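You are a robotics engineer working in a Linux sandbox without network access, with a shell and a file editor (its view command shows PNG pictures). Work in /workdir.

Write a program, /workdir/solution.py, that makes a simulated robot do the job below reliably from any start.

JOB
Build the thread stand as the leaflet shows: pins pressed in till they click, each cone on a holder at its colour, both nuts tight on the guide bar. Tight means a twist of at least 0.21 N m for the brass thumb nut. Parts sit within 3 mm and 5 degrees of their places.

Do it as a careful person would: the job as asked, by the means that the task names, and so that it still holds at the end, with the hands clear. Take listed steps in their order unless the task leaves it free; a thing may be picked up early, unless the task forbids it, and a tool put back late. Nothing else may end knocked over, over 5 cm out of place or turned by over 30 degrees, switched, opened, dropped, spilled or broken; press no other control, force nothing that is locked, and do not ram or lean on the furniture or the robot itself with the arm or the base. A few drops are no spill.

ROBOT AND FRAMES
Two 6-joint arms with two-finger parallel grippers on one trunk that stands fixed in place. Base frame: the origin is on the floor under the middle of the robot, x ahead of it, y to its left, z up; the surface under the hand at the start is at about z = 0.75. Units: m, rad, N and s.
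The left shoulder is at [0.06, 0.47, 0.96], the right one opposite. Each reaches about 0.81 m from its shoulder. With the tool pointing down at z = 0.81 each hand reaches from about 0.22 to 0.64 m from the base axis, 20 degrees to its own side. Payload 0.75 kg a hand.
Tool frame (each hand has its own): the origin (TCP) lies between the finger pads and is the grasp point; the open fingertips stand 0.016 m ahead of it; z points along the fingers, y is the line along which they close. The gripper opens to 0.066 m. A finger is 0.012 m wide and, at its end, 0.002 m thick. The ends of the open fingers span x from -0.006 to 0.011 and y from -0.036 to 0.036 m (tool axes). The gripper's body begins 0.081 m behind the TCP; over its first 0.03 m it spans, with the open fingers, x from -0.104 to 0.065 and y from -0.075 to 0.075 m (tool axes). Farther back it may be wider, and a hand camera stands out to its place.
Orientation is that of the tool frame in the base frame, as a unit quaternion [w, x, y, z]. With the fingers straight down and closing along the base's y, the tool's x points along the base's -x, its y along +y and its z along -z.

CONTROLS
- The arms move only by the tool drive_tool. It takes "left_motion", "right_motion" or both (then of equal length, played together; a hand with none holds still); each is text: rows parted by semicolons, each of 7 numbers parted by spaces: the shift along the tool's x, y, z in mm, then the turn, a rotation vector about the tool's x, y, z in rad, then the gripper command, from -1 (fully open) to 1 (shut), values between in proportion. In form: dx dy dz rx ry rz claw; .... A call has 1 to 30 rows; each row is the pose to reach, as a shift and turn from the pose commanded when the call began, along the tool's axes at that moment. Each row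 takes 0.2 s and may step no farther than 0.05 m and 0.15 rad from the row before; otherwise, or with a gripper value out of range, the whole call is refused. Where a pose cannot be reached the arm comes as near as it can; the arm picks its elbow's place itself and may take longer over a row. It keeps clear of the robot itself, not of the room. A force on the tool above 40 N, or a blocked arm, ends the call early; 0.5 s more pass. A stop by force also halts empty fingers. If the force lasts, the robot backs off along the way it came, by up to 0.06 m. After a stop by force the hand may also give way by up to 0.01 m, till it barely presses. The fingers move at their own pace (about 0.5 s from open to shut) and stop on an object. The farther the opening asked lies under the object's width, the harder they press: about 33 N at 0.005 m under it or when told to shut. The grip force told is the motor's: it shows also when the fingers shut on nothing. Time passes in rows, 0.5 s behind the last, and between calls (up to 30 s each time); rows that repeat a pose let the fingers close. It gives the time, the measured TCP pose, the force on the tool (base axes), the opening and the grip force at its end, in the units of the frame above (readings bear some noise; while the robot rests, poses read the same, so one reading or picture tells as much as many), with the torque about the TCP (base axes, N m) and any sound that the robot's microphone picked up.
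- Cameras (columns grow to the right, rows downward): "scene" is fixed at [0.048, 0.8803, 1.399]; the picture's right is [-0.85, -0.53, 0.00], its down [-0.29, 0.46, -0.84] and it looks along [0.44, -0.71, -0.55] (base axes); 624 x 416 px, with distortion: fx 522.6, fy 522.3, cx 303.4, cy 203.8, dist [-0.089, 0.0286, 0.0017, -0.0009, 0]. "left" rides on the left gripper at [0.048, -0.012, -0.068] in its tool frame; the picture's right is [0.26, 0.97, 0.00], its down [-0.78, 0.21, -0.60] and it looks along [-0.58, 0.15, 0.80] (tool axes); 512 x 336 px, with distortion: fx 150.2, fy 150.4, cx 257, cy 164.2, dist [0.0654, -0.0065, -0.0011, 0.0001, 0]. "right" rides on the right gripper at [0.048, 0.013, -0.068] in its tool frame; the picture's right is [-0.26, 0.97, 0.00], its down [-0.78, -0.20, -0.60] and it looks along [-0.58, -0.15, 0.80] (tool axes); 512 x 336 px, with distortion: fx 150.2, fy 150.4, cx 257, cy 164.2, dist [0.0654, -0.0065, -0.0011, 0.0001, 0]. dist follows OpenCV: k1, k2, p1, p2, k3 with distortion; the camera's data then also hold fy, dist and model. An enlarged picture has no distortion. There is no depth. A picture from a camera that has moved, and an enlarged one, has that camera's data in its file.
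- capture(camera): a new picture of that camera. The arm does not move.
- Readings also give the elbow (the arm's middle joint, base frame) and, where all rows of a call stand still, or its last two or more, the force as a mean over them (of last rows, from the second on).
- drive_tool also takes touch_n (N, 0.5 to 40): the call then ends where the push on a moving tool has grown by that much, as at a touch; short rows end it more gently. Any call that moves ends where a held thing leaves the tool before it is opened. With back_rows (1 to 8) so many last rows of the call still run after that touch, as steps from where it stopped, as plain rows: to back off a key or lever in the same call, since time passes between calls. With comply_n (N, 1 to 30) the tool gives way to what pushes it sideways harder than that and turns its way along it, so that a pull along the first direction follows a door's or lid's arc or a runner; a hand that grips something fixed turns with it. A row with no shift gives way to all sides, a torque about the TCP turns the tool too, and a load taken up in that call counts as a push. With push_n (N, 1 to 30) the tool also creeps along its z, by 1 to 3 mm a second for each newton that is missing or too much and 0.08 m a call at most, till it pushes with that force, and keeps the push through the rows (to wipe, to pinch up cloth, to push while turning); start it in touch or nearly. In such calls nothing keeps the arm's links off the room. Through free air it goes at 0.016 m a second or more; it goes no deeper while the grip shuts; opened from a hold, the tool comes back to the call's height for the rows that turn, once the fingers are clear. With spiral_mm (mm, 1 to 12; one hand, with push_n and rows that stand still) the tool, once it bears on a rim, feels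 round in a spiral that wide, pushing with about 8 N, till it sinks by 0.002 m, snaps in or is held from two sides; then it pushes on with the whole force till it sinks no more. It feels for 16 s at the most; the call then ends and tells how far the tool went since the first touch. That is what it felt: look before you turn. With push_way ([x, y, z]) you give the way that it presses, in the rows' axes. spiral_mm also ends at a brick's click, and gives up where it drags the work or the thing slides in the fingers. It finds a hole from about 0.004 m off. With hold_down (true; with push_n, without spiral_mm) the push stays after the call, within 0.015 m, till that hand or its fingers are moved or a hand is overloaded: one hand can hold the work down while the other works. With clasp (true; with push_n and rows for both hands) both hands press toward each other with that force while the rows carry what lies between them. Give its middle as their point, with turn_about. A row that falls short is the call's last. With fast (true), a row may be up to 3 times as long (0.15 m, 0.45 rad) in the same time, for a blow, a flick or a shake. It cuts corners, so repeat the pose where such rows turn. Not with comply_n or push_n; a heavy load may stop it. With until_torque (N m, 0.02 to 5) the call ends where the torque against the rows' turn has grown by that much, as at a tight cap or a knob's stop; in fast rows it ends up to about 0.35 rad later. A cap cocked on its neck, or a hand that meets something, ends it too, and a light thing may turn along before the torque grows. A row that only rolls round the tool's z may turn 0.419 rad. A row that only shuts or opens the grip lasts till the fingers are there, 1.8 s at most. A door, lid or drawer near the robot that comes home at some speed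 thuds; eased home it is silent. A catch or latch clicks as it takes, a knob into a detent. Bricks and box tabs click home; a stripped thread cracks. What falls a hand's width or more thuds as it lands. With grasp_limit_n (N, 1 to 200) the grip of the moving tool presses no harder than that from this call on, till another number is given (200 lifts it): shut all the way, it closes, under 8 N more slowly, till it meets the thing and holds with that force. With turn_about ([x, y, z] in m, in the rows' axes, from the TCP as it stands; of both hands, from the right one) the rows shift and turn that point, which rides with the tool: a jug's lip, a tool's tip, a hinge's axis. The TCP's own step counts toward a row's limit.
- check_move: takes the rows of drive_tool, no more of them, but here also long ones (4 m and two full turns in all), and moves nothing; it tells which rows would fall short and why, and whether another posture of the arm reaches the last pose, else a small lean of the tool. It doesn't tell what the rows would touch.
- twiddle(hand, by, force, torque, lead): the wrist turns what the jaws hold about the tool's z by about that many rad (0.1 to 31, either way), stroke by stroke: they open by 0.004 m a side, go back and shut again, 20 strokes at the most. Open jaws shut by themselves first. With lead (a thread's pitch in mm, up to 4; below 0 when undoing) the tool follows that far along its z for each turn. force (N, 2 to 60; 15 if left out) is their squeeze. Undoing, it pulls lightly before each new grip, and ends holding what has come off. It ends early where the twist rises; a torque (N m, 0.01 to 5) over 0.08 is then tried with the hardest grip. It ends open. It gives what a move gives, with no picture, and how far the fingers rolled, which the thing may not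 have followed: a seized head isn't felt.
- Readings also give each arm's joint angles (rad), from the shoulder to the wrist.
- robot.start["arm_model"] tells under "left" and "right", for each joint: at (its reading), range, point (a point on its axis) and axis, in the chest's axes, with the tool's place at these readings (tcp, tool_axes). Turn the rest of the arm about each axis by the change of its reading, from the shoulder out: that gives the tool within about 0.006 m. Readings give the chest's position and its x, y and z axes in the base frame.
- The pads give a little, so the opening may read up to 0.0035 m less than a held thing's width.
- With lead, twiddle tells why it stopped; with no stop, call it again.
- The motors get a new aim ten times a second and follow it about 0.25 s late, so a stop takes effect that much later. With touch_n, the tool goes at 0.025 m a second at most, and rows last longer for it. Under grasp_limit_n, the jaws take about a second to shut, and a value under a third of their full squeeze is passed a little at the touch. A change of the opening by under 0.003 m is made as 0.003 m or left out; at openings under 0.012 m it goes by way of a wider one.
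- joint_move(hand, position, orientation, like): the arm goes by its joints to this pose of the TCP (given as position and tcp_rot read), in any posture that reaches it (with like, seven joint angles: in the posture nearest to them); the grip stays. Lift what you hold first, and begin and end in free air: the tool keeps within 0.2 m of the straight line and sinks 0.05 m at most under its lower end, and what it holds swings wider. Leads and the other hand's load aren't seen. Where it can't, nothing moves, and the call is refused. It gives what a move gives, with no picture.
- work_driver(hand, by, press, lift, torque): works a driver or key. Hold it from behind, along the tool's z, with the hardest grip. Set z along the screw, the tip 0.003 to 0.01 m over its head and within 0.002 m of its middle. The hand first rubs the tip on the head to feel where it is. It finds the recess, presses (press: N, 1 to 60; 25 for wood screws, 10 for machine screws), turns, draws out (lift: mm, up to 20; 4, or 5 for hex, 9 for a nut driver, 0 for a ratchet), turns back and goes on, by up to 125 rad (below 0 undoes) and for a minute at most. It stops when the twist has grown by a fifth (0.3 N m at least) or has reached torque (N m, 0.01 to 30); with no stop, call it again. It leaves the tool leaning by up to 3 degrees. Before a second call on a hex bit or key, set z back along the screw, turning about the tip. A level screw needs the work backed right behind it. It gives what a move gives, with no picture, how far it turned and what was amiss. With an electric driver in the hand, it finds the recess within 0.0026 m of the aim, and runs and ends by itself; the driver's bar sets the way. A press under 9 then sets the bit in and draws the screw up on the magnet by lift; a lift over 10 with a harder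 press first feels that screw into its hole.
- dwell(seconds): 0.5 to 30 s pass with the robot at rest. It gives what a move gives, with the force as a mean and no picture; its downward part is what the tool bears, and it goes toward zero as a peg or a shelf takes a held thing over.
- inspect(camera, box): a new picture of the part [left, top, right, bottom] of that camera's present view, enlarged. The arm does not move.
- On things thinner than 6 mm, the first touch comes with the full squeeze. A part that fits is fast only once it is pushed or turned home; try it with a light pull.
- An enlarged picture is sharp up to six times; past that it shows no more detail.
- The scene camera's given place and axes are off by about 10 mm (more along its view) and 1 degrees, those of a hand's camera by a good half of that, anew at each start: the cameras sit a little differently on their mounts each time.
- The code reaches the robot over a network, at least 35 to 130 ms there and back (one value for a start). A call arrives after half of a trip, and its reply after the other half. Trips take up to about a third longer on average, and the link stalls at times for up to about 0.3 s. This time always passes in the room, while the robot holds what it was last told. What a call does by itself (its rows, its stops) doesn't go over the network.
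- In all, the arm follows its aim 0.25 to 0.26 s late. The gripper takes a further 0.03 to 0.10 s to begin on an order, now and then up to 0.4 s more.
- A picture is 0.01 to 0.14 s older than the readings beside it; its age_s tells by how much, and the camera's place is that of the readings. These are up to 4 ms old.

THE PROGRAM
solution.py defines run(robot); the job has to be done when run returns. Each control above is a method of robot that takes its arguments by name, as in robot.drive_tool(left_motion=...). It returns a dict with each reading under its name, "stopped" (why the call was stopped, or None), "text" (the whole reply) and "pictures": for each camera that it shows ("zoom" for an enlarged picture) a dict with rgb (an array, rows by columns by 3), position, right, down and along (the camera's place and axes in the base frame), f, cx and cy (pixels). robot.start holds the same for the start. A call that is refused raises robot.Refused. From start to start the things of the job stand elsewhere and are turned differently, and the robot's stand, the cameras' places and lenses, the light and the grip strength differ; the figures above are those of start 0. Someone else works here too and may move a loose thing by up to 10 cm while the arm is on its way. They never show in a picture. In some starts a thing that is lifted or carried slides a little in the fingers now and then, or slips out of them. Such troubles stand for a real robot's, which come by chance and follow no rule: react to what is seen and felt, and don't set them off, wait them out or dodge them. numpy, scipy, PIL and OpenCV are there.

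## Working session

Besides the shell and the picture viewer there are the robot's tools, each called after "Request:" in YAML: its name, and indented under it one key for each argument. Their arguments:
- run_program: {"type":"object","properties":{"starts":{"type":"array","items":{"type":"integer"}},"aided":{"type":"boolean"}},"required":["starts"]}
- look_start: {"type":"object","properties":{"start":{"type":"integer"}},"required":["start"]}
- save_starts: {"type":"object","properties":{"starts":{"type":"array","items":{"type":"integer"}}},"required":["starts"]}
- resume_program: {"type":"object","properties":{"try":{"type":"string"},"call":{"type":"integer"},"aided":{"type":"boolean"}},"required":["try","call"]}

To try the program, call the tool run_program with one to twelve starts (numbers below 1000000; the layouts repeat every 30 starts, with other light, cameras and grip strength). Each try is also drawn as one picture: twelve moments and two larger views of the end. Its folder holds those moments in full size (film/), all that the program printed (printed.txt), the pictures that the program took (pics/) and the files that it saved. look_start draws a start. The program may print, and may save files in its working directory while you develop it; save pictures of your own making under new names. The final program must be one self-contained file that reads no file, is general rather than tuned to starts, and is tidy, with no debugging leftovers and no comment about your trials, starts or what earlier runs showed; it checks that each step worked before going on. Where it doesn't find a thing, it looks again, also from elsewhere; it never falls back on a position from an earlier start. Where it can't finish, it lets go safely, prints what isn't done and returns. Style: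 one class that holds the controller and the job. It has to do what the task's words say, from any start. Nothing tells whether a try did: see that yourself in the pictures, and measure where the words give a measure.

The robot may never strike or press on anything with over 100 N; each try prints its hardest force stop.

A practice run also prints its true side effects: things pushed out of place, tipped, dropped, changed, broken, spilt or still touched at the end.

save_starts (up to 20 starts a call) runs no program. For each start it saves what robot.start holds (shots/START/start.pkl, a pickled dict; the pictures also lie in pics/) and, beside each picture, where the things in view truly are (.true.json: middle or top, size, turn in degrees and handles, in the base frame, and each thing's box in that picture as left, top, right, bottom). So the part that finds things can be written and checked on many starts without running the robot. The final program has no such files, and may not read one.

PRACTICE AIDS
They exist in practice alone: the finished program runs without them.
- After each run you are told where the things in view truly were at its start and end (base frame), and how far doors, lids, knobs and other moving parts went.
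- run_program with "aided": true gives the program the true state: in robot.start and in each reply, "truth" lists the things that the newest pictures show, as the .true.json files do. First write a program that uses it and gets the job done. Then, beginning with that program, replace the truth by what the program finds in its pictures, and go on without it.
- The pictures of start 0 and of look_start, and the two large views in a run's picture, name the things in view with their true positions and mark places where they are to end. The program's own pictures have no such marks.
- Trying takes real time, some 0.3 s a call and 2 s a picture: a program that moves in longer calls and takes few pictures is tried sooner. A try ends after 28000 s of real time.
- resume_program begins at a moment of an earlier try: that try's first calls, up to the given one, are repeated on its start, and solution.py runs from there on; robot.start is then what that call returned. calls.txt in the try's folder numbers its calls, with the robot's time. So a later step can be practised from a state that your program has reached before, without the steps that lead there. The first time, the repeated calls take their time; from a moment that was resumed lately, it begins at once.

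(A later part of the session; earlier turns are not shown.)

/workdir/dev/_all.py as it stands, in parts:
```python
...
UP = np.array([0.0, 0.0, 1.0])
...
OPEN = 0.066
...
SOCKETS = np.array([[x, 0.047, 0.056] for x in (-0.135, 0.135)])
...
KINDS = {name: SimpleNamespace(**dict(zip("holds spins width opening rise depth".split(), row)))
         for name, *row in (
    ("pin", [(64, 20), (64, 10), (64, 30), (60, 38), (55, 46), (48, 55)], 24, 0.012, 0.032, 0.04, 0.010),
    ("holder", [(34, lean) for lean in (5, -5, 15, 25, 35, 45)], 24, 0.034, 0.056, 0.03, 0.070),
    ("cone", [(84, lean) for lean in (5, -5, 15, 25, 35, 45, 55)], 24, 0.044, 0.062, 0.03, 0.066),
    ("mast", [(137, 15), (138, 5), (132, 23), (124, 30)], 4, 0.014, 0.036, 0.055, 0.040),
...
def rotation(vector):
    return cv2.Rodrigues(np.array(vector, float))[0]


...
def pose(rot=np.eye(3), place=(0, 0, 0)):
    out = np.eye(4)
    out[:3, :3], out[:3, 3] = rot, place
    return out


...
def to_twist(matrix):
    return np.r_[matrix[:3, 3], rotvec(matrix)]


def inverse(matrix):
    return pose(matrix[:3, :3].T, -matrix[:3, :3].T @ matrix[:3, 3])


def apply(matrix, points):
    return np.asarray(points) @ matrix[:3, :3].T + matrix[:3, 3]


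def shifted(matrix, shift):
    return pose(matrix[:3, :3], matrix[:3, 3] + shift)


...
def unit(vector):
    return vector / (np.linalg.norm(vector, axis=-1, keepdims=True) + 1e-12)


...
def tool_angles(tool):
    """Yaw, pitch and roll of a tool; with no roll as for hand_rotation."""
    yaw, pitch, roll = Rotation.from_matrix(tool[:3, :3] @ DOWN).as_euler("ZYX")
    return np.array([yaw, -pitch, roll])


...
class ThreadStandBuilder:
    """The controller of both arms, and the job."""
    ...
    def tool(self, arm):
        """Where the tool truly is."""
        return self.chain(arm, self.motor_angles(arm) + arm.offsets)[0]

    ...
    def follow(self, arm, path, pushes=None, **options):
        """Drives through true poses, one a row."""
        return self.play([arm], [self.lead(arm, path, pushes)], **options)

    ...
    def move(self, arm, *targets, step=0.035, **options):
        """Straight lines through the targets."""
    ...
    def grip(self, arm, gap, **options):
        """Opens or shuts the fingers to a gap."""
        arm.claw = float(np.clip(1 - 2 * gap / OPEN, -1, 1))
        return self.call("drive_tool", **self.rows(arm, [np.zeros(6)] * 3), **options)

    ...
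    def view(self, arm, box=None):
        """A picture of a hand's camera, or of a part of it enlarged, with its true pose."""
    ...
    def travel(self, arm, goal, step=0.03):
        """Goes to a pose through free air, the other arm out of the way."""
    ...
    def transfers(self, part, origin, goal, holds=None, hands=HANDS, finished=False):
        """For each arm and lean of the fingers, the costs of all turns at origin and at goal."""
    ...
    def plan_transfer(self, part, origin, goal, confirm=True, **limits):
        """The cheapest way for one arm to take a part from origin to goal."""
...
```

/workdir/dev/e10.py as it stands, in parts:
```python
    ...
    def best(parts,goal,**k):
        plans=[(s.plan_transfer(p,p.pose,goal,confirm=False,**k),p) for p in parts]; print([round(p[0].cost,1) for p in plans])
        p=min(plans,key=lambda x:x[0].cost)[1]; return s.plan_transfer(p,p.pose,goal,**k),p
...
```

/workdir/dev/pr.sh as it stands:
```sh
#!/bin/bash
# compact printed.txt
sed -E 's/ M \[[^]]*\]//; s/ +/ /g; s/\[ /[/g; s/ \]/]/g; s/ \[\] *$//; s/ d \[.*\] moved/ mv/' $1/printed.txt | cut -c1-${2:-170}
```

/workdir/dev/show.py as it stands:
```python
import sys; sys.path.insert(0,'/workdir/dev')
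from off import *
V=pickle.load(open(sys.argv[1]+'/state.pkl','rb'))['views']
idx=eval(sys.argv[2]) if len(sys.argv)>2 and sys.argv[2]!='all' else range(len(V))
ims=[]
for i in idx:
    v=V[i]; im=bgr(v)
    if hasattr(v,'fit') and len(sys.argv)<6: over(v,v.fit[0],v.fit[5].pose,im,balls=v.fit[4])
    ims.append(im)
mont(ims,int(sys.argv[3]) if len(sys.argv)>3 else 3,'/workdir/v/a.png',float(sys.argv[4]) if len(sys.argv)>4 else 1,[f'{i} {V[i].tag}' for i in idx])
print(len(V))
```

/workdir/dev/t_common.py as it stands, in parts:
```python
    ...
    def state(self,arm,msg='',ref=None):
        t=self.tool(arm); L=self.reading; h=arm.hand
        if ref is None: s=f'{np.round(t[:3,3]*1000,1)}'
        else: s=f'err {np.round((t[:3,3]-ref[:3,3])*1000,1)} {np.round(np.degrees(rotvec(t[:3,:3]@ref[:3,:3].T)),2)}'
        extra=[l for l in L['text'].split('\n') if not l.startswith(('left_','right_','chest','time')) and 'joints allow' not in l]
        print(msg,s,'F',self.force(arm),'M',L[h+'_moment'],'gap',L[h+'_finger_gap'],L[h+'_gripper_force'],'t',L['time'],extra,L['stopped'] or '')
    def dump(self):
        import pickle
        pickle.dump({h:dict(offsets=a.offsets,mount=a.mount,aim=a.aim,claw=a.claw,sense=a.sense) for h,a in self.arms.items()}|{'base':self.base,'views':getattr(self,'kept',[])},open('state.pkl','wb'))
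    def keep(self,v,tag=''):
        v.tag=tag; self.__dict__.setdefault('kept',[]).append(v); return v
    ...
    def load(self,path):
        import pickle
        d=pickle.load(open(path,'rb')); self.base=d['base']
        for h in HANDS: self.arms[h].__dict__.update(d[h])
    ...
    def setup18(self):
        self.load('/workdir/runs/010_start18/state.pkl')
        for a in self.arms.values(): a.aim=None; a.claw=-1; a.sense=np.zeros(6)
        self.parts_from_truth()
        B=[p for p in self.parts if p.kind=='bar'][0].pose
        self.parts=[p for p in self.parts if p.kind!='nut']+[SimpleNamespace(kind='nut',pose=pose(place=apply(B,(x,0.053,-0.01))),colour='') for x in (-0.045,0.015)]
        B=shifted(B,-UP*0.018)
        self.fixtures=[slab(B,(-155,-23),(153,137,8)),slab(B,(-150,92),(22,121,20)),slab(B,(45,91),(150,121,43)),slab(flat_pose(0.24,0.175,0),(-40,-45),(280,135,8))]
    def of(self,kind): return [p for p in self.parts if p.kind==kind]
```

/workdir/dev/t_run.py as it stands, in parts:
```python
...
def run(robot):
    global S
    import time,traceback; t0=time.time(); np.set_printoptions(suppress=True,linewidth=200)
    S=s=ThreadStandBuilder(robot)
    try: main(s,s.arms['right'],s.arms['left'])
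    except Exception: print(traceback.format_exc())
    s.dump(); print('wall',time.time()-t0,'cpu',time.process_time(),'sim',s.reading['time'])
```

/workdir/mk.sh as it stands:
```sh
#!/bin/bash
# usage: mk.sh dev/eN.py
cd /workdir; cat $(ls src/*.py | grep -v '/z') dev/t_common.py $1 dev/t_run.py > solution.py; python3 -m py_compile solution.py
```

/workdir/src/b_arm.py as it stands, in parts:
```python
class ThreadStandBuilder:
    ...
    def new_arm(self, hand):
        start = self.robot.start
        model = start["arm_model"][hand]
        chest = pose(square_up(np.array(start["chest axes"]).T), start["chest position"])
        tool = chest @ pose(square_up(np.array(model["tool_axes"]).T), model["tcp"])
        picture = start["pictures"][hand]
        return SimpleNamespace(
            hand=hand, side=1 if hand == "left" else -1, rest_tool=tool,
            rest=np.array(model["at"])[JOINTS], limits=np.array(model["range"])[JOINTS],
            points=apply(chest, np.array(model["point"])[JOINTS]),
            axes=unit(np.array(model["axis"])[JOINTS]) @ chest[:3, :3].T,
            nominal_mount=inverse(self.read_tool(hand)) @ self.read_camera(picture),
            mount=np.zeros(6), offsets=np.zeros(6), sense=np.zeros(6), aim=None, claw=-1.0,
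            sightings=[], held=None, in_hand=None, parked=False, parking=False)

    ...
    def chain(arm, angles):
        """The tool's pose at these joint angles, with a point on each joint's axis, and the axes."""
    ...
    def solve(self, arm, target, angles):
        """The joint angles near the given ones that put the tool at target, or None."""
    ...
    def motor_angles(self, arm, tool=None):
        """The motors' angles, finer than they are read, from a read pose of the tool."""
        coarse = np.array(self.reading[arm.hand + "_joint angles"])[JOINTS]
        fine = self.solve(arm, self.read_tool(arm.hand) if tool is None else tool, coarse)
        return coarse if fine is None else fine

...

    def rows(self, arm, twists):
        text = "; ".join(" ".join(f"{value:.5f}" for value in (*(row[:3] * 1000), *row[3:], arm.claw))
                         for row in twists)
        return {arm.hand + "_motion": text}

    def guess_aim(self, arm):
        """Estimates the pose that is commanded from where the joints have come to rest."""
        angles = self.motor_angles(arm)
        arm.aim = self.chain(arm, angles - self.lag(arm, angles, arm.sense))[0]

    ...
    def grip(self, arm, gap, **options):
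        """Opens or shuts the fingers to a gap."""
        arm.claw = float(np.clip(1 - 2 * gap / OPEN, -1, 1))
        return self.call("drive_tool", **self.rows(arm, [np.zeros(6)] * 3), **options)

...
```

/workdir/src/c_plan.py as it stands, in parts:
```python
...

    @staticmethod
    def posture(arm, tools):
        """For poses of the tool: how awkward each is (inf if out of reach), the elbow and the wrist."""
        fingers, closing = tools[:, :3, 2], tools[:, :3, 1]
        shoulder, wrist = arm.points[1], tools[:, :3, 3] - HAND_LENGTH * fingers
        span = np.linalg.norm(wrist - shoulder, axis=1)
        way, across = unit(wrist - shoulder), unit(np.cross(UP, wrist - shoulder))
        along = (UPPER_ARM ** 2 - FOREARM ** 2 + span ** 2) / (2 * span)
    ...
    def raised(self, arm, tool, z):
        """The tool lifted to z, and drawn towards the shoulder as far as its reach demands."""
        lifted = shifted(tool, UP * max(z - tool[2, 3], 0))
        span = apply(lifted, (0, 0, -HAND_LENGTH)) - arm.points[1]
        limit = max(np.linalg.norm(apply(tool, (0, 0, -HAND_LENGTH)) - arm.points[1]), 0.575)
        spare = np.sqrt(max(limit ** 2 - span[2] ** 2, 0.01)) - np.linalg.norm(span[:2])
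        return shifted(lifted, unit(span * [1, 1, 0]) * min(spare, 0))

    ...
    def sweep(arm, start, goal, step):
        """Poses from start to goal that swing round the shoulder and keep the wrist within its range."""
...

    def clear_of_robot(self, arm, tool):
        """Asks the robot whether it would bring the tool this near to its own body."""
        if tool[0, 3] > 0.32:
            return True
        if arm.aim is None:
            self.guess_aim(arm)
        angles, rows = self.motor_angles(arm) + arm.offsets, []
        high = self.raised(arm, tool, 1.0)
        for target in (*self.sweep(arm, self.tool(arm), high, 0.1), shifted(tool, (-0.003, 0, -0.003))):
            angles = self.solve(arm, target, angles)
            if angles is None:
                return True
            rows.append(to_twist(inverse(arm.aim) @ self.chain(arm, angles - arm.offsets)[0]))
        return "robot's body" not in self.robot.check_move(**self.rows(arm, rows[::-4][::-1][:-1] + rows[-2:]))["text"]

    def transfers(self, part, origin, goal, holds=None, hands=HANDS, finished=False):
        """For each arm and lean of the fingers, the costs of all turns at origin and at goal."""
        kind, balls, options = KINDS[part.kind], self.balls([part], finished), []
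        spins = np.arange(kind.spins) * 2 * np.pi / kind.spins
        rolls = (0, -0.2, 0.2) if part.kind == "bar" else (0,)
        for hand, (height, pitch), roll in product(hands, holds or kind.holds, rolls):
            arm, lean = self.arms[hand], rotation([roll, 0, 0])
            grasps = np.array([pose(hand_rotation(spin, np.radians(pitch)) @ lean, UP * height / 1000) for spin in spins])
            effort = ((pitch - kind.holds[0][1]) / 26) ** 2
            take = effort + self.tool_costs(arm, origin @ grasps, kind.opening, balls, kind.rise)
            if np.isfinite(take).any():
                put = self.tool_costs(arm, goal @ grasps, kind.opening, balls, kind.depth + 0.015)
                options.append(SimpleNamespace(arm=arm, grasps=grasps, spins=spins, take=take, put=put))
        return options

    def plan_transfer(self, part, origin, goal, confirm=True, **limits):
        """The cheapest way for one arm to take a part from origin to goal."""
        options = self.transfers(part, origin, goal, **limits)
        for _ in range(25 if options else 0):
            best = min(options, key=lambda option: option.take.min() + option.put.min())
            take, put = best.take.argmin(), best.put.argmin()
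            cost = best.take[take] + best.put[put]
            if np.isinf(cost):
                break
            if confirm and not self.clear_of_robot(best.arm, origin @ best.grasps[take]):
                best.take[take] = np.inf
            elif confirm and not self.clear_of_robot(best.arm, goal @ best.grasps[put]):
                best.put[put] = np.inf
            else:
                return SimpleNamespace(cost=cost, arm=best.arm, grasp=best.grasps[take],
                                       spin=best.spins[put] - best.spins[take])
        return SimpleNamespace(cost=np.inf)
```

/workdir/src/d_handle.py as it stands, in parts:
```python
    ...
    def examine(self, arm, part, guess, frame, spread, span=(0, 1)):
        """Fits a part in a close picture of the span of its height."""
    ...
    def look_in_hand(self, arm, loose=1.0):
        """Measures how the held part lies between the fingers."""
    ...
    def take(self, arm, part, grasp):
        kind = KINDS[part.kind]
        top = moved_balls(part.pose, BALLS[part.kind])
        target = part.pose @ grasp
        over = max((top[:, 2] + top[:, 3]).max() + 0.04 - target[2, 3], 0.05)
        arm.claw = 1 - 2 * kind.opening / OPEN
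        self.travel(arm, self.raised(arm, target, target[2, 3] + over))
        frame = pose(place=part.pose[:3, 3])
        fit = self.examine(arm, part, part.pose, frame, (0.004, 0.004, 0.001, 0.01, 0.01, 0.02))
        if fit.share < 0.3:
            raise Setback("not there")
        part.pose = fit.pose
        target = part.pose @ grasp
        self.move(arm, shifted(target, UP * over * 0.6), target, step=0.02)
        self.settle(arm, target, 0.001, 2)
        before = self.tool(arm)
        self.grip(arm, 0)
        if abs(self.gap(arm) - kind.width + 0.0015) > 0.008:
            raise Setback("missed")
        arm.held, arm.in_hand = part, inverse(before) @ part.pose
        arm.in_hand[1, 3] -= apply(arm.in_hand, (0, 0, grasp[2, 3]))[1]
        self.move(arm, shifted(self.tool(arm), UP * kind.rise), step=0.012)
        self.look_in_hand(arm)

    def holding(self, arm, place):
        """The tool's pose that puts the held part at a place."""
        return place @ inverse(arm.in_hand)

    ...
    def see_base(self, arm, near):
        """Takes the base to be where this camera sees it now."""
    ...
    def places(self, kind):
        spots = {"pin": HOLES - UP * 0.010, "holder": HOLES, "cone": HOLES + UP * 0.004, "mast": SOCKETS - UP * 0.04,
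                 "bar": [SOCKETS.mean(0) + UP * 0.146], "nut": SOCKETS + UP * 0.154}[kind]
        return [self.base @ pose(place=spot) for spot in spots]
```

Request:
run_program:
  starts: [18]
  aided: true

```text
start 18: the program ran to its end; ended at 181 s after 158 calls; force stops 0; side effects: none; picture: runs/024_start18/film.png
truly, at the start (base frame, m): thread stand base middle [0.391, -0.046, 0.778], turned -89.0 degrees; cone holder middle [0.24, 0.175, 0.779], turned -90.0 degrees; red thread cone middle [0.347, 0.267, 0.811], turned -46.0 degrees; cone holder middle [0.32, 0.175, 0.779], turned -90.0 degrees; yellow thread cone middle [0.24, 0.265, 0.811], turned -90.0 degrees; cone holder middle [0.4, 0.175, 0.779], turned -90.0 degrees; green thread cone middle [0.516, 0.321, 0.807], turned 74.0 degrees; cone holder middle [0.517, 0.168, 0.779], turned -2.0 degrees; blue thread cone middle [0.244, 0.367, 0.803], turned 16.0 degrees; square mast middle [0.323, -0.5, 0.861], turned -96.0 degrees; square mast middle [0.317, -0.563, 0.861], turned -96.0 degrees; thread guide bar middle [0.224, -0.425, 0.772], turned -96.0 degrees; spool pin middle [0.343, -0.305, 0.8], turned -96.0 degrees; spool pin middle [0.339, -0.349, 0.8], turned -96.0 degrees; spool pin middle [0.334, -0.394, 0.8], turned -96.0 degrees; spool pin middle [0.329, -0.439, 0.8], turned -96.0 degrees
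truly, at the end (base frame, m): thread stand base middle [0.269, -0.053, 0.778], turned -91.0 degrees; cone holder middle [0.24, 0.175, 0.779], turned -90.0 degrees; red thread cone middle [0.347, 0.267, 0.811], turned -46.0 degrees; cone holder middle [0.32, 0.175, 0.779], turned -90.0 degrees; yellow thread cone middle [0.24, 0.265, 0.811], turned -90.0 degrees; cone holder middle [0.4, 0.175, 0.779], turned -90.0 degrees; green thread cone middle [0.516, 0.321, 0.807], turned 74.0 degrees; cone holder middle [0.517, 0.168, 0.779], turned -2.0 degrees; blue thread cone middle [0.244, 0.367, 0.803], turned 16.0 degrees; square mast middle [0.318, 0.081, 0.869], turned 89.0 degrees; square mast middle [0.313, -0.189, 0.869], turned -1.0 degrees; thread guide bar middle [0.224, -0.425, 0.772], turned -96.0 degrees; spool pin middle [0.343, -0.305, 0.8], turned -96.0 degrees; spool pin middle [0.339, -0.349, 0.8], turned -96.0 degrees; spool pin middle [0.334, -0.394, 0.8], turned -96.0 degrees; spool pin middle [0.329, -0.439, 0.8], turned -96.0 degrees
0 4.6
righted err [-0.1 -0.3  1.7] [-0.24 -0.06 -0.21] F [-4.  -4.  -2.3] M [0.11, -0.08, -0.09] gap 0.0131 32.6 t 151.5 [] 
  RIGHTED 10.3
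  travel right [ 0.304 -0.196  0.958] [92. 21. -7.] err [-1.  -0.3 -0. ] [-0.14  0.11 -0.2 ] F [ 4.9  3.5 -1.3] M [-0.09, 0.12, 0.04] gap 0.0131 33.2 t 155.1 [] 
   base 186 0.96 [ 0.4 -0.2 -0.2  0.  -0.   0. ]
   #22 fit mast [ 319.3 -180.8  820.5] ax [-7.3 -7.3] yaw -2.0 sh 0.83 n 81 st 0.9 d [0.7 0.1 0.3] [0.2 0.3 0.7] moved [ 0.1  1.6 -0.7]
   near 35 0.9 [-0.34  0.45  0.  ]
   #23 fit mast [ 318.  -182.9  809.8] ax [-7.  -6.4] yaw -1.7 sh 0.92 n 125 st 1.1 d [0.5 0.1 0.2] [0.1 0.2 0.2] moved [-0.4 -0.3  1.5]
   near 30 0.91 [-0.23  0.05  0.  ]
ramp err [-0.1  0.8  0.7] [-0.29  0.28  0.03] F [ 5.2  4.8 -1.8] M [-0.1, 0.13, 0.06] gap 0.0131 33.1 t 157.5 [] 
dipped err [1.7 0.5 1.9] [ 0.41 -0.45 -0.12] F [ 1.4 -0.2  7.7] M [-0.27, 0.12, 0.12] gap 0.0131 32.8 t 160.7 [] 
   #24 fit mast [ 312.8 -188.2  804. ] ax [-7.9 -8.1] yaw -2.2 sh 0.92 n 92 st 0.7 d [0.5 0.2 0.2] [0.2 0.2 0.9] moved [0.2 1.9 0.7]
   near 21 0.68 [ 0.14 -0.1   0.  ]
  DIP 0 4.1
righted err [0.2 0.8 0.2] [ 0.09 -0.16 -0.06] F [-4.  -3.2 -3.1] M [0.17, -0.03, -0.04] gap 0.0131 33.4 t 163.4 [] 
  RIGHTED 11.8
  travel right [ 0.304 -0.196  0.957] [92. 19. -7.] err [ 0.5 -0.4 -0.3] [ 0.03  0.38 -0.24] F [ 4.2  4.  -0.8] M [-0.11, 0.08, 0.05] gap 0.0131 33.1 t 166.7 [] 
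   base 179 0.94 [ 0.4 -0.3  0.1 -0.   0.   0. ]
   #25 fit mast [ 319.3 -181.9  819.2] ax [-6.6 -6.4] yaw -1.9 sh 0.94 n 95 st 1.2 d [0.6 0.2 0.3] [0.2 0.3 0.8] moved [-0.8  0.1 -1.6]
   near 33 0.87 [-0.37  0.49  0.  ]
   #26 fit mast [ 318.1 -183.4  809.5] ax [-7.1 -6.7] yaw -1.6 sh 0.95 n 132 st 1.1 d [0.4 0.1 0.2] [0.1 0.2 0.2] moved [ 0.2 -0.7  1.3]
   near 30 0.94 [-0.03 -0.01  0.  ]
ramp err [-0.4 -0.5  0.3] [0.   0.13 0.12] F [ 4.6  3.5 -1.4] M [-0.17, 0.11, 0.05] gap 0.0131 32.9 t 169.2 [] 
dipped err [1.2 0.7 1.8] [ 0.23 -0.45 -0.13] F [-0.2 -0.8  6.7] M [-0.18, 0.13, -0.01] gap 0.0131 32.9 t 172.3 [] 
   #27 fit mast [ 313.  -187.9  803.1] ax [-8.1 -8.1] yaw -2.6 sh 0.91 n 94 st 1.1 d [0.4 0.1 0.2] [0.2 0.2 0.9] moved [ 0.9  2.5 -0.2]
   near 22 0.71 [ 0.07 -0.32  0.  ]
  DIP 0 4.2
righted err [-0.1  1.2  0.2] [-0.06 -0.37  0.15] F [-3.3 -3.7 -2.5] M [0.18, -0.09, -0.1] gap 0.0131 33.0 t 175.1 [] 
  RIGHTED 11.8
down err [-0.2  1.   2.5] [ 0.3  -0.12 -0.05] F [-0.5  0.3  9.3] M [-0.35, 0.12, -0.03] gap 0.0131 32.2 t 177.3 [] 
wall 216.2087802886963 cpu 5.713685138 sim 180.8
```

```bash
cd /workdir && dev/pr.sh runs/024_start18 130 | grep 'DIP\|RIGHT\|MAST\|right[e]\|dipped\|ramp\|down'
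```

```text
MAST 0 0.7333663657640291 right
ramp err [0.5 -0.9 -1.8] [0.26 0.17 0.17] F [4.8 8.7 -1.4] gap 0.0131 33.1 t 61.8
dipped err [2.3 1.2 1.7] [0.53 -0.15 -0.31] F [0.4 -0.1 5.9] gap 0.0131 32.7 t 65.0
 DIP 0 4.3
righted err [-0.1 0.7 -0.6] [0.17 0.15 -0.14] F [-4.7 -9. -1.8] gap 0.0131 32.8 t 67.8
 RIGHTED 12.6
ramp err [-0.3 0.4 0.1] [0.02 -0.27 0.07] F [4.6 9.1 -1.4] gap 0.0131 33.4 t 74.3
dipped err [1.8 0.4 2.2] [0.64 -0.47 0.21] F [0.9 0.5 6.1] gap 0.0131 33.3 t 77.5
 DIP 0 3.8
righted err [0.2 0.6 1.] [0.25 0.22 -0.18] F [-4.2 -9. -1.5] gap 0.0131 33.1 t 80.3
 RIGHTED 11.0
ramp err [1.1 -0.3 -0.6] [-0.47 -0.15 0.09] F [4. 8.2 -1.2] gap 0.0131 32.8 t 86.6
dipped err [2.2 0.4 1.8] [0.25 -0.24 0.1] F [-0.3 -0.9 5.6] gap 0.0131 32.7 t 89.8
 DIP 0 4.2
righted err [-0.3 0.3 0.2] [0.12 0.09 0.04] F [-5.5 -9.4 -1.7] gap 0.0131 33.4 t 92.5
 RIGHTED 11.8
ramp err [0.7 -0.2 -0.1] [-0.14 -0.07 0.03] F [5.2 9.3 -2.2] gap 0.0131 33.5 t 98.7
dipped err [2.5 0.7 1.5] [0.28 -0.28 -0.19] F [0.8 -0.8 4.7] gap 0.0131 33.3 t 101.9
 DIP 0 4.5
righted err [-0.1 0.1 0.3] [0.12 0.21 0.07] F [-5.1 -8.8 -1.6] gap 0.0131 32.8 t 104.7
 RIGHTED 11.7
down err [0.7 1.4 2.6] [0.57 0.26 -0.16] F [1.1 1.6 10.2] gap 0.0131 32.7 t 106.9
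MAST 1 0.1068826866947363 right
ramp err [-0.3 0.2 -0.5] [-0.17 -0.17 1.11] F [4.8 2.7 -1.5] gap 0.0131 33.0 t 133.8
dipped err [0.4 0.1 1.6] [0.31 -0.26 0.12] F [-1.9 -1. 4.6] gap 0.0131 33.1 t 137.0
 DIP 0 4.4
righted err [-0.5 0.9 1.] [0.01 -0.11 -0.08] F [-4.2 -2.5 -1.6] gap 0.0131 32.8 t 139.8
 RIGHTED 11.0
ramp err [-0. -0.1 0.3] [-0.03 0.24 -0.16] F [4.2 4.1 -1.4] gap 0.0131 33.0 t 145.5
dipped err [1.6 0.2 1.4] [0.17 -0.37 -0.1] F [1.2 1.1 3.] gap 0.0131 33.0 t 148.7
 DIP 0 4.6
righted err [-0.1 -0.3 1.7] [-0.24 -0.06 -0.21] F [-4. -4. -2.3] gap 0.0131 32.6 t 151.5
 RIGHTED 10.3
ramp err [-0.1 0.8 0.7] [-0.29 0.28 0.03] F [5.2 4.8 -1.8] gap 0.0131 33.1 t 157.5
dipped err [1.7 0.5 1.9] [0.41 -0.45 -0.12] F [1.4 -0.2 7.7] gap 0.0131 32.8 t 160.7
 DIP 0 4.1
righted err [0.2 0.8 0.2] [0.09 -0.16 -0.06] F [-4. -3.2 -3.1] gap 0.0131 33.4 t 163.4
 RIGHTED 11.8
ramp err [-0.4 -0.5 0.3] [0. 0.13 0.12] F [4.6 3.5 -1.4] gap 0.0131 32.9 t 169.2
dipped err [1.2 0.7 1.8] [0.23 -0.45 -0.13] F [-0.2 -0.8 6.7] gap 0.0131 32.9 t 172.3
 DIP 0 4.2
righted err [-0.1 1.2 0.2] [-0.06 -0.37 0.15] F [-3.3 -3.7 -2.5] gap 0.0131 33.0 t 175.1
 RIGHTED 11.8
down err [-0.2 1. 2.5] [0.3 -0.12 -0.05] F [-0.5 0.3 9.3] gap 0.0131 32.2 t 177.3
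```

```bash
cd /workdir && tail -3 runs/024_start18/calls.txt | cut -c1-150; python3 - <<'E'
s=open('dev/t_run.py').read()
s=s.replace("    S=s=ThreadStandBuilder(robot)\n","""    now=robot.start
    if 'RESUME' in globals():
        import pickle; robot.start=pickle.load(open(f'/workdir/shots/{RESUME}/start.pkl','rb'))
    S=s=ThreadStandBuilder(robot); s.reading=now
""")
open('dev/t_run.py','w').write(s)
E
cat > dev/e14.py <<'E'
VERBOSE=('travel','fit','grip','move'); RESUME=18
def main(s,R,Lf):
    s.setup18(); s.load('/workdir/runs/024_start18/state.pkl'); Lf.parked=True
    masts=s.of('mast')
    for p,g in zip(masts,s.places('mast')): p.pose=g
    part=s.of('bar')[0]; goal=s.places('bar')[0]
    pl=s.plan_transfer(part,part.pose,goal); arm=pl.arm; print('BAR',pl.cost,pl.spin)
    s.take(arm,part,pl.grasp)
    local=pose(rotation(UP*pl.spin),SOCKETS.mean(0)+UP*0.146)
    at=lambda z: s.holding(arm,shifted(s.base@local,UP*z))
    s.travel(arm,at(0.035))
    s.see_base(arm,at(0.02)[:3,3]); s.keep(s.view(arm),'wide')
    for k in range(3):
        s.move(arm,at(0.028))
        s.look_in_hand(arm)
        for m,g in zip(masts,s.places('mast')): f=s.examine(arm,m,g,g,(.0005,.0005,.001,.01,.01,.01),(0.7,1)); print('stud',np.round(1000*(apply(f.pose,(0,0,.206))-apply(g,(0,0,.206))),1))
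        s.follow(arm,[at(z/1000) for z in (26,24,22,20,18,16,14,12,10)]); s.state(arm,'peck',at(0.01))
        f=s.look_in_hand(arm); print('ends',np.round(1000*apply(inverse(s.base)@f.pose,[(-.135,0,0),(.135,0,0)]),1))
    s.move(arm,at(-0.003),step=0.004); s.look_in_hand(arm)
    s.move(arm,s.tool(arm)); part.pose=s.tool(arm)@arm.in_hand; s.grip(arm,0.036); arm.held=None
    s.move(arm,shifted(s.tool(arm),UP*0.05))
    s.examine(arm,part,part.pose,part.pose,(.001,.001,.002,.02,.02,.01)); s.keep(s.view(arm),'wide')
E
./mk.sh dev/e14.py
```

```text
156 178.1 s drive_tool
157 179.4 s drive_tool
158 180.8 s drive_tool
```

Request:
resume_program:
  try: "024_start18"
  call: 158
  aided: true

```text
start 18: the program ran to its end; ended at 197 s after 11 calls; force stops 0; side effects: none; picture: runs/025_start18/film.png
truly, at the start (base frame, m): thread stand base middle [0.391, -0.046, 0.778], turned -89.0 degrees; cone holder middle [0.24, 0.175, 0.779], turned -90.0 degrees; red thread cone middle [0.347, 0.267, 0.811], turned -46.0 degrees; cone holder middle [0.32, 0.175, 0.779], turned -90.0 degrees; yellow thread cone middle [0.24, 0.265, 0.811], turned -90.0 degrees; cone holder middle [0.4, 0.175, 0.779], turned -90.0 degrees; green thread cone middle [0.516, 0.321, 0.807], turned 74.0 degrees; cone holder middle [0.517, 0.168, 0.779], turned -2.0 degrees; blue thread cone middle [0.244, 0.367, 0.803], turned 16.0 degrees; square mast middle [0.323, -0.5, 0.861], turned -96.0 degrees; square mast middle [0.317, -0.563, 0.861], turned -96.0 degrees; thread guide bar middle [0.224, -0.425, 0.772], turned -96.0 degrees; spool pin middle [0.343, -0.305, 0.8], turned -96.0 degrees; spool pin middle [0.339, -0.349, 0.8], turned -96.0 degrees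; spool pin middle [0.334, -0.394, 0.8], turned -96.0 degrees; spool pin middle [0.329, -0.439, 0.8], turned -96.0 degrees
truly, at the end (base frame, m): thread stand base middle [0.269, -0.053, 0.778], turned -91.0 degrees; cone holder middle [0.24, 0.175, 0.779], turned -90.0 degrees; red thread cone middle [0.347, 0.267, 0.811], turned -46.0 degrees; cone holder middle [0.32, 0.175, 0.779], turned -90.0 degrees; yellow thread cone middle [0.24, 0.265, 0.811], turned -90.0 degrees; cone holder middle [0.4, 0.175, 0.779], turned -90.0 degrees; green thread cone middle [0.516, 0.321, 0.807], turned 74.0 degrees; cone holder middle [0.517, 0.168, 0.779], turned -2.0 degrees; blue thread cone middle [0.244, 0.367, 0.803], turned 16.0 degrees; square mast middle [0.318, 0.081, 0.869], turned 89.0 degrees; square mast middle [0.313, -0.189, 0.869], turned -1.0 degrees; thread guide bar middle [0.224, -0.425, 0.772], turned -96.0 degrees; spool pin middle [0.339, -0.349, 0.8], turned -96.0 degrees; spool pin middle [0.329, -0.439, 0.8], turned -96.0 degrees; brass thumb nut middle [0.282, -0.381, 0.766], turned -96.0 degrees; brass thumb nut middle [0.276, -0.44, 0.766], turned -96.0 degrees
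BAR 3.2568519840957584 3.141592653589793
  travel right [ 0.224 -0.425  0.83 ] [-96.  20.   0.] err [ 1.2 -1.4 -0. ] [-0.24 -0.01 -0.1 ] F [0.7 0.7 3.1] M [-0.08, 0.12, -0.09] gap 0.0363 0.0 t 193.1 [] 
   #0 fit bar [ 224.4 -428.9  766.8] ax [-0.1 -0.2] yaw -96.1 sh 0.86 n 98 st 1.6 d [0.1 0.3 0.4] [0.2 0.6 0.1] moved [ 0.4 -3.9 -1.2]
   move err [ 0.6  0.6 36.8] [-0.32  0.1   0.52] F [0.7 0.7 2.9] M [-0.12, 0.12, -0.06] gap 0.0363 0.0 t 194.4 ["right hand out of reach, approached as far as the arm can: row 3 (row 3: the arm would meet the robot's body; short by 0.006 m and 0.0 rad)"] 
   move err [ 0.3  0.4 35.5] [-0.38  0.19  0.52] F [0.1 1.  2.8] M [-0.09, 0.12, -0.07] gap 0.0363 0.0 t 195.2 ["right hand out of reach, approached as far as the arm can: row 1 (row 1: the arm would meet the robot's body; short by 0.004 m and 0.0 rad)"] 
   grip [ 224.6 -428.8  813.8] F [1.18 1.41 1.5 ] M [-0.13, 0.16, -0.04] gap 0.0 24.4 t 196.5 [] 
Traceback (most recent call last):
  File "solution.py", line 1251, in run
    try: main(s,s.arms['right'],s.arms['left'])
         ~~~~^^^^^^^^^^^^^^^^^^^^^^^^^^^^^^^^^^
  File "solution.py", line 1208, in main
    s.take(arm,part,pl.grasp)
    ~~~~~~^^^^^^^^^^^^^^^^^^^
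  File "solution.py", line 967, in take
    raise Setback("missed")
<run_path>.Setback: missed

wall 14.391301393508911 cpu 1.14295118 sim 196.5
```

```bash
cd /workdir && cat runs/025_start18/calls.txt | cut -c1-200 | tail -12; cat > dev/e15.py <<'E'
VERBOSE=(); RESUME=18
def main(s,R,Lf):
    s.setup18(); s.load('/workdir/runs/024_start18/state.pkl'); Lf.parked=True
    old=s.robot.check_move
    def cm(**k):
        r=old(**k); print(k['right_motion'].count(';')+1,r['text'][:400]); return r
    s.robot.check_move=cm
    part=s.of('bar')[0]; goal=s.places('bar')[0]
    pl=s.plan_transfer(part,part.pose,goal); arm=pl.arm; print('BAR',pl.cost,pl.spin,np.degrees(tool_angles(part.pose@pl.grasp)))
    for o in s.transfers(part,part.pose,goal): print(o.arm.hand,np.round(np.degrees(tool_angles(o.grasps[0]))),np.round(o.take,1),np.round(o.put,1))
E
./mk.sh dev/e15.py
```

```text
158 180.8 s drive_tool
159 180.8 s capture
160 180.9 s capture
161 180.9 s capture
162 181.1 s check_move
163 181.2 s check_move
164 188.0 s drive_tool
165 193.1 s drive_tool
166 193.2 s inspect
167 194.4 s drive_tool
168 195.2 s drive_tool
169 196.5 s drive_tool
```

Request:
resume_program:
  try: "024_start18"
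  call: 158
  aided: true

```text
start 18: the program ran to its end; ended at 181 s after 5 calls; force stops 0; side effects: none; picture: runs/026_start18/film.png
truly, at the start (base frame, m): thread stand base middle [0.391, -0.046, 0.778], turned -89.0 degrees; cone holder middle [0.24, 0.175, 0.779], turned -90.0 degrees; red thread cone middle [0.347, 0.267, 0.811], turned -46.0 degrees; cone holder middle [0.32, 0.175, 0.779], turned -90.0 degrees; yellow thread cone middle [0.24, 0.265, 0.811], turned -90.0 degrees; cone holder middle [0.4, 0.175, 0.779], turned -90.0 degrees; green thread cone middle [0.516, 0.321, 0.807], turned 74.0 degrees; cone holder middle [0.517, 0.168, 0.779], turned -2.0 degrees; blue thread cone middle [0.244, 0.367, 0.803], turned 16.0 degrees; square mast middle [0.323, -0.5, 0.861], turned -96.0 degrees; square mast middle [0.317, -0.563, 0.861], turned -96.0 degrees; thread guide bar middle [0.224, -0.425, 0.772], turned -96.0 degrees; spool pin middle [0.343, -0.305, 0.8], turned -96.0 degrees; spool pin middle [0.339, -0.349, 0.8], turned -96.0 degrees; spool pin middle [0.334, -0.394, 0.8], turned -96.0 degrees; spool pin middle [0.329, -0.439, 0.8], turned -96.0 degrees
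truly, at the end (base frame, m): thread stand base middle [0.269, -0.053, 0.778], turned -91.0 degrees; cone holder middle [0.24, 0.175, 0.779], turned -90.0 degrees; red thread cone middle [0.347, 0.267, 0.811], turned -46.0 degrees; cone holder middle [0.32, 0.175, 0.779], turned -90.0 degrees; yellow thread cone middle [0.24, 0.265, 0.811], turned -90.0 degrees; cone holder middle [0.4, 0.175, 0.779], turned -90.0 degrees; green thread cone middle [0.516, 0.321, 0.807], turned 74.0 degrees; cone holder middle [0.517, 0.168, 0.779], turned -2.0 degrees; blue thread cone middle [0.244, 0.367, 0.803], turned 16.0 degrees; square mast middle [0.318, 0.081, 0.869], turned 89.0 degrees; square mast middle [0.313, -0.189, 0.869], turned -1.0 degrees; thread guide bar middle [0.224, -0.425, 0.772], turned -96.0 degrees; spool pin middle [0.343, -0.305, 0.8], turned -96.0 degrees; spool pin middle [0.339, -0.349, 0.8], turned -96.0 degrees; spool pin middle [0.334, -0.394, 0.8], turned -96.0 degrees; spool pin middle [0.329, -0.439, 0.8], turned -96.0 degrees
10 right hand would fall short: row 8, 9, 10 (row 8: joint 6 at its end (1 is at the shoulder); short by 0.006 m and 1.204 rad; no clear posture reaches the last pose from here; it does with the tool turned by [0.07, 0.244, -0.087] rad about the base axes)
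2 every row is in reach
BAR 3.2568519840957584 3.141592653589793 [-96.  20.   0.]
right [ 0. -0.  0.] [8.8 6.8] [0.5 0. ]
right [ 0. -0. 11.] [inf 3.3] [1.1 0.6]
right [  0.  -0. -11.] [3.4 inf] [1.1 0.5]
right [ 0. 10.  0.] [4.  8.5] [0.9 0. ]
right [-0. 10. 11.] [inf 4.2] [1.1 0.5]
right [  0.  10. -11.] [3.6 inf] [2.  0.5]
right [ 0. 20.  0.] [3.2 inf] [inf 0.1]
right [-0. 20. 11.] [inf  5.] [1.5 0.5]
right [  0.  20. -11.] [ 4. inf] [inf 0.4]
right [ 0. 30. 11.] [inf 6.5] [inf 0.5]
right [  0.  30. -11.] [4.6 inf] [inf 0.4]
right [ 0. 40. 11.] [inf 8.3] [inf 0.6]
right [ -0.  40. -11.] [5.6 inf] [inf 0.8]
wall 1.9958422183990479 cpu 0.69459851 sim 180.8
```

```bash
cd /workdir && python3 - <<'E'
s=open('src/c_plan.py').read()
old=s[s.index("    def clear_of_robot"):s.index("    def transfers")]
new='''    def clear_of_robot(self, arm, tool, gap):
        """Asks the robot whether it would bring the tool this near to its own body."""
        if tool[0, 3] > 0.32:
            return True
        if arm.aim is None:
            self.guess_aim(arm)
        angles, rows = self.motor_angles(arm) + arm.offsets, [np.zeros(6)]
        way = self.sweep(arm, self.tool(arm), self.raised(arm, tool, 1.0), 0.1)
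        for target in (*way[::-3][::-1], shifted(tool, (-0.004, 0, -0.004))):
            angles = self.solve(arm, target, angles)
            if angles is None:
                return False
            row = to_twist(inverse(arm.aim) @ self.chain(arm, angles - arm.offsets)[0])
            other_way = np.r_[row[:3], row[3:] - 2 * np.pi * unit(row[3:])]
            rows.append(min(row, other_way, key=lambda twist: np.linalg.norm(twist[3:] - rows[-1][3:])))
        return "robot's body" not in self.robot.check_move(**self.rows(arm, rows[1:], gap))["text"]

'''
s=s.replace(old,new).replace("origin @ best.grasps[take]):","origin @ best.grasps[take], KINDS[part.kind].opening):").replace("goal @ best.grasps[put]):","goal @ best.grasps[put], KINDS[part.kind].opening):")
open('src/c_plan.py','w').write(s)
s=open('src/b_arm.py').read()
old=s[s.index("    def rows("):s.index("    def guess_aim")]
new='''    @staticmethod
    def rows(arm, twists, gap=None):
        claw = 1 - 2 * (arm.opening if gap is None else gap) / OPEN
        text = "; ".join(" ".join(f"{value:.5f}" for value in (*(row[:3] * 1000), *row[3:], claw)) for row in twists)
        return {arm.hand + "_motion": text}

'''
s=s.replace(old,new).replace("claw=-1.0","opening=OPEN").replace("        arm.claw = float(np.clip(1 - 2 * gap / OPEN, -1, 1))\n","        arm.opening = gap\n")
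open('src/b_arm.py','w').write(s)
for f in ('src/d_handle.py','src/e_base.py'):
    s=open(f).read().replace("arm.claw = 1 - 2 * kind.opening / OPEN","arm.opening = kind.opening"); open(f,'w').write(s)
s=open('dev/t_common.py').read().replace("claw=a.claw","opening=a.opening").replace("a.claw=-1","a.opening=OPEN")
open('dev/t_common.py','w').write(s)
E
./mk.sh dev/e14.py
```

```text
(no output)
```

Request:
resume_program:
  try: "024_start18"
  call: 158
  aided: true

```text
start 18: the program ran to its end; ended at 228 s after 44 calls; force stops 0; side effects: none; picture: runs/027_start18/film.png
truly, at the start (base frame, m): thread stand base middle [0.391, -0.046, 0.778], turned -89.0 degrees; cone holder middle [0.24, 0.175, 0.779], turned -90.0 degrees; red thread cone middle [0.347, 0.267, 0.811], turned -46.0 degrees; cone holder middle [0.32, 0.175, 0.779], turned -90.0 degrees; yellow thread cone middle [0.24, 0.265, 0.811], turned -90.0 degrees; cone holder middle [0.4, 0.175, 0.779], turned -90.0 degrees; green thread cone middle [0.516, 0.321, 0.807], turned 74.0 degrees; cone holder middle [0.517, 0.168, 0.779], turned -2.0 degrees; blue thread cone middle [0.244, 0.367, 0.803], turned 16.0 degrees; square mast middle [0.323, -0.5, 0.861], turned -96.0 degrees; square mast middle [0.317, -0.563, 0.861], turned -96.0 degrees; thread guide bar middle [0.224, -0.425, 0.772], turned -96.0 degrees; spool pin middle [0.343, -0.305, 0.8], turned -96.0 degrees; spool pin middle [0.339, -0.349, 0.8], turned -96.0 degrees; spool pin middle [0.334, -0.394, 0.8], turned -96.0 degrees; spool pin middle [0.329, -0.439, 0.8], turned -96.0 degrees
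truly, at the end (base frame, m): thread stand base middle [0.269, -0.053, 0.778], turned -91.0 degrees; cone holder middle [0.24, 0.175, 0.779], turned -90.0 degrees; red thread cone middle [0.347, 0.267, 0.811], turned -46.0 degrees; cone holder middle [0.32, 0.175, 0.779], turned -90.0 degrees; yellow thread cone middle [0.24, 0.265, 0.811], turned -90.0 degrees; cone holder middle [0.4, 0.175, 0.779], turned -90.0 degrees; green thread cone middle [0.516, 0.321, 0.807], turned 74.0 degrees; cone holder middle [0.517, 0.168, 0.779], turned -2.0 degrees; blue thread cone middle [0.244, 0.367, 0.803], turned 16.0 degrees; square mast middle [0.318, 0.081, 0.869], turned 89.0 degrees; square mast middle [0.313, -0.189, 0.869], turned -1.0 degrees; thread guide bar middle [0.317, -0.054, 0.966], turned 89.0 degrees; spool pin middle [0.343, -0.305, 0.8], turned -96.0 degrees; spool pin middle [0.339, -0.349, 0.8], turned -96.0 degrees; spool pin middle [0.334, -0.394, 0.8], turned -96.0 degrees; spool pin middle [0.329, -0.439, 0.8], turned -96.0 degrees

peck err [-1.   0.3  0.1] [0.22 0.12 0.  ] F [0.4 1.2 6.1] M [-0.21, 0.17, 0.0] gap 0.0236 32.8 t 215.5 [] 
   #5 fit bar [313.7 -52.7 961.7] ax [-0.1 -4.7] yaw 88.9 sh 0.85 n 92 st 2.8 d [0.1 0.1 0.3] [0.7 0.2 0.1] moved [0.4 0.3 0.4]
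ends [[ 133.9   46.3  201.3]
 [-135.2   46.4  223.7]]
   move err [-1.8  0.6  1.1] [ 0.17 -0.2  -0.11] F [-3.5 -6.1 -1.4] M [0.06, 0.0, 0.0] gap 0.0236 32.9 t 216.4 [] 
   #6 fit bar [312.3 -52.9 980.2] ax [-0.1 -0.4] yaw 88.7 sh 0.79 n 100 st 0.4 d [0.1 0.1 0.3] [0.7 0.2 0.1] moved [-0.2 -0.2 -0.1]
   #7 fit mast [316.8  81.4 765. ] ax [-0.3  0.2] yaw -91.1 sh 0.37 n 27 st 0.6 d [0.5 0.4 0.5] [0.1 0.3 0.5] moved [-0.2  0.1 -0. ]
stud [-1.1  0.6 -0. ]
stud [0. 0. 0.]
peck err [ 2.5  1.3 10.1] [ 0.83 -0.95  0.54] F [ 1.7  1.9 16.7] M [-0.27, 0.17, 0.1] gap 0.0234 32.9 t 219.0 [] 
   #8 fit bar [316.3 -52.2 972.2] ax [-1.2  0.1] yaw 88.9 sh 0.89 n 105 st 1.3 d [0.1 0.1 0.2] [0.7 0.1 0.1] moved [-0.8 -0.3  1. ]
ends [[ 133.8   48.8  223.1]
 [-136.2   49.   223. ]]
   move err [-0.7  0.8 -1.1] [-0.2  -0.05  0.01] F [ 0.4  1.4 -3.5] M [0.07, -0.12, -0.01] gap 0.0234 33.2 t 219.9 [] 
   #9 fit bar [314.3 -52.5 977.3] ax [-0.5 -0.3] yaw 89.1 sh 0.86 n 106 st 1.1 d [0.1 0.1 0.3] [0.7 0.2 0.1] moved [ 0.7  0.1 -0.8]
   #10 fit mast [316.9  81.3 764.4] ax [ 0.  -0.1] yaw -91.1 sh 0.32 n 24 st 0.7 d [0.5 0.4 0.5] [0.1 0.3 0.5] moved [-0.1 -0.  -0.6]
stud [ 0.1 -0.8 -0.6]
stud [0. 0. 0.]
peck err [ 0.  -0.   0.7] [ 0.35  0.12 -0.08] F [0.6 1.7 6.4] M [-0.21, 0.17, -0.1] gap 0.0232 33.2 t 222.6 [] 
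   #11 fit bar [314.3 -52.8 961.6] ax [-0.6 -4.5] yaw 89.2 sh 0.82 n 90 st 2.6 d [0.1 0.1 0.3] [0.8 0.2 0.1] moved [-0.   0.5 -0.3]
ends [[ 134.    47.8  201.6]
 [-135.1   46.1  223.2]]
   move err [ 1.6  2.3 13.2] [ 1.55 -0.71 -0.24] F [-4.9 -6.7 10.5] M [0.22, -0.01, -0.01] gap 0.0232 32.9 t 224.3 [] 
   #12 fit bar [315.8 -50.6 961.6] ax [-1.8 -4.4] yaw 88.8 sh 0.86 n 102 st 2.1 d [0.1 0.1 0.3] [0.8 0.2 0.1] moved [-0.2  0.1  0.3]
   move err [-0.   0.1 -0. ] [ 0. -0. -0.] F [-4.33 -6.36 10.75] M [0.16, -0.02, -0.05] gap 0.0232 32.9 t 225.2 [] 
   grip [315.8 -49.  965. ] F [-0.23 -1.05  3.68] M [-0.16, 0.07, -0.01] gap 0.0363 0.0 t 226.6 [] 
   move err [ -1.3  -1.6 -10.9] [-1.23  0.51  0.59] F [ 1.3  0.5 -3.3] M [0.13, -0.13, 0.04] gap 0.0363 0.1 t 227.7 [] 
   #13 fit bar [313.5 -52.3 961.5] ax [-2.6 -4.1] yaw 88.6 sh 0.94 n 136 st 3.0 d [0.2 0.1 0.4] [0.8 0.2 0.1] moved [-2.3 -1.8 -0.1]
wall 57.06885766983032 cpu 2.758797259 sim 227.7
```

```bash
cd /workdir && dev/pr.sh runs/027_start18 200 | head -20; python3 dev/show.py runs/027_start18 all 4 0.75
```

```text
BAR 4.135942773547608 3.141592653589793
 travel right [0.224 -0.425 0.83] [-96. 10. -11.] err [1. -0.9 -0.1] [-0.13 -0.19 -0.15] F [1.2 0.5 2.1] gap 0.0363 0.0 t 193.3
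 #0 fit bar [224.6 -428.8 767.3] ax [0. -0.5] yaw -96.2 sh 0.82 n 108 st 1.5 mv [0.6 -3.8 -0.7]
 move err [1.6 -0.4 0.1] [-0.02 0.06 0.56] F [-0.4 1.5 10.6] gap 0.0359 0.0 t 195.2
 move err [1.6 -0.2 0.2] [0.01 -0.08 0.09] F [1.5 0. 3.1] gap 0.0359 0.0 t 196.0
 move err [1.6 -0.1 0.2] [-0.02 -0.09 -0.16] F [2.6 -1.3 0.6] gap 0.0359 0.0 t 196.7
 grip [225.7 -428.6 779.8] F [3.08 0.26 -0.2] gap 0.0239 32.7 t 198.1
 move err [-0.2 0.2 0.1] [-0.15 0.2 0.15] F [-1.1 -0.2 -4.9] gap 0.0239 33.1 t 199.4
 #1 fit bar [223.9 -429. 796.5] ax [1.1 0.2] yaw -95.7 sh 0.80 n 90 st 1.7 mv [-1.4 -0.6 -0.9]
 travel right [0.314 -0.055 1.] [88. 9. -11.] err [-1.3 0.1 -0.4] [-0.19 -0.06 0.17] F [-0.2 0.3 2.6] gap 0.0238 32.7 t 211.9
 base 139 0.99 [-1. 0.6 -0.2 0. 0.1 0.2]
 move err [0. -0.2 -1.3] [-0.21 -0.18 0.02] F [-0.5 0.3 2.] gap 0.0238 32.4 t 212.8
 #3 fit bar [313.5 -55.9 978.7] ax [-0.1 0.7] yaw 88.5 sh 0.80 n 86 st 1.8 mv [-0.9 -2.3 0.8]
 #4 fit mast [316.8 81.2 763.8] ax [-0.7 -0.5] yaw -91.0 sh 0.35 n 20 st 2.0 mv [-0.2 -0.1 -1.2]
stud [-2.8 -2.1 -1.2]
stud [0. 0. 0.]
peck err [-1. 0.3 0.1] [0.22 0.12 0.] F [0.4 1.2 6.1] gap 0.0236 32.8 t 215.5
 #5 fit bar [313.7 -52.7 961.7] ax [-0.1 -4.7] yaw 88.9 sh 0.85 n 92 st 2.8 mv [0.4 0.3 0.4]
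ends [[133.9 46.3 201.3]
 [-135.2 46.4 223.7]]
15
```

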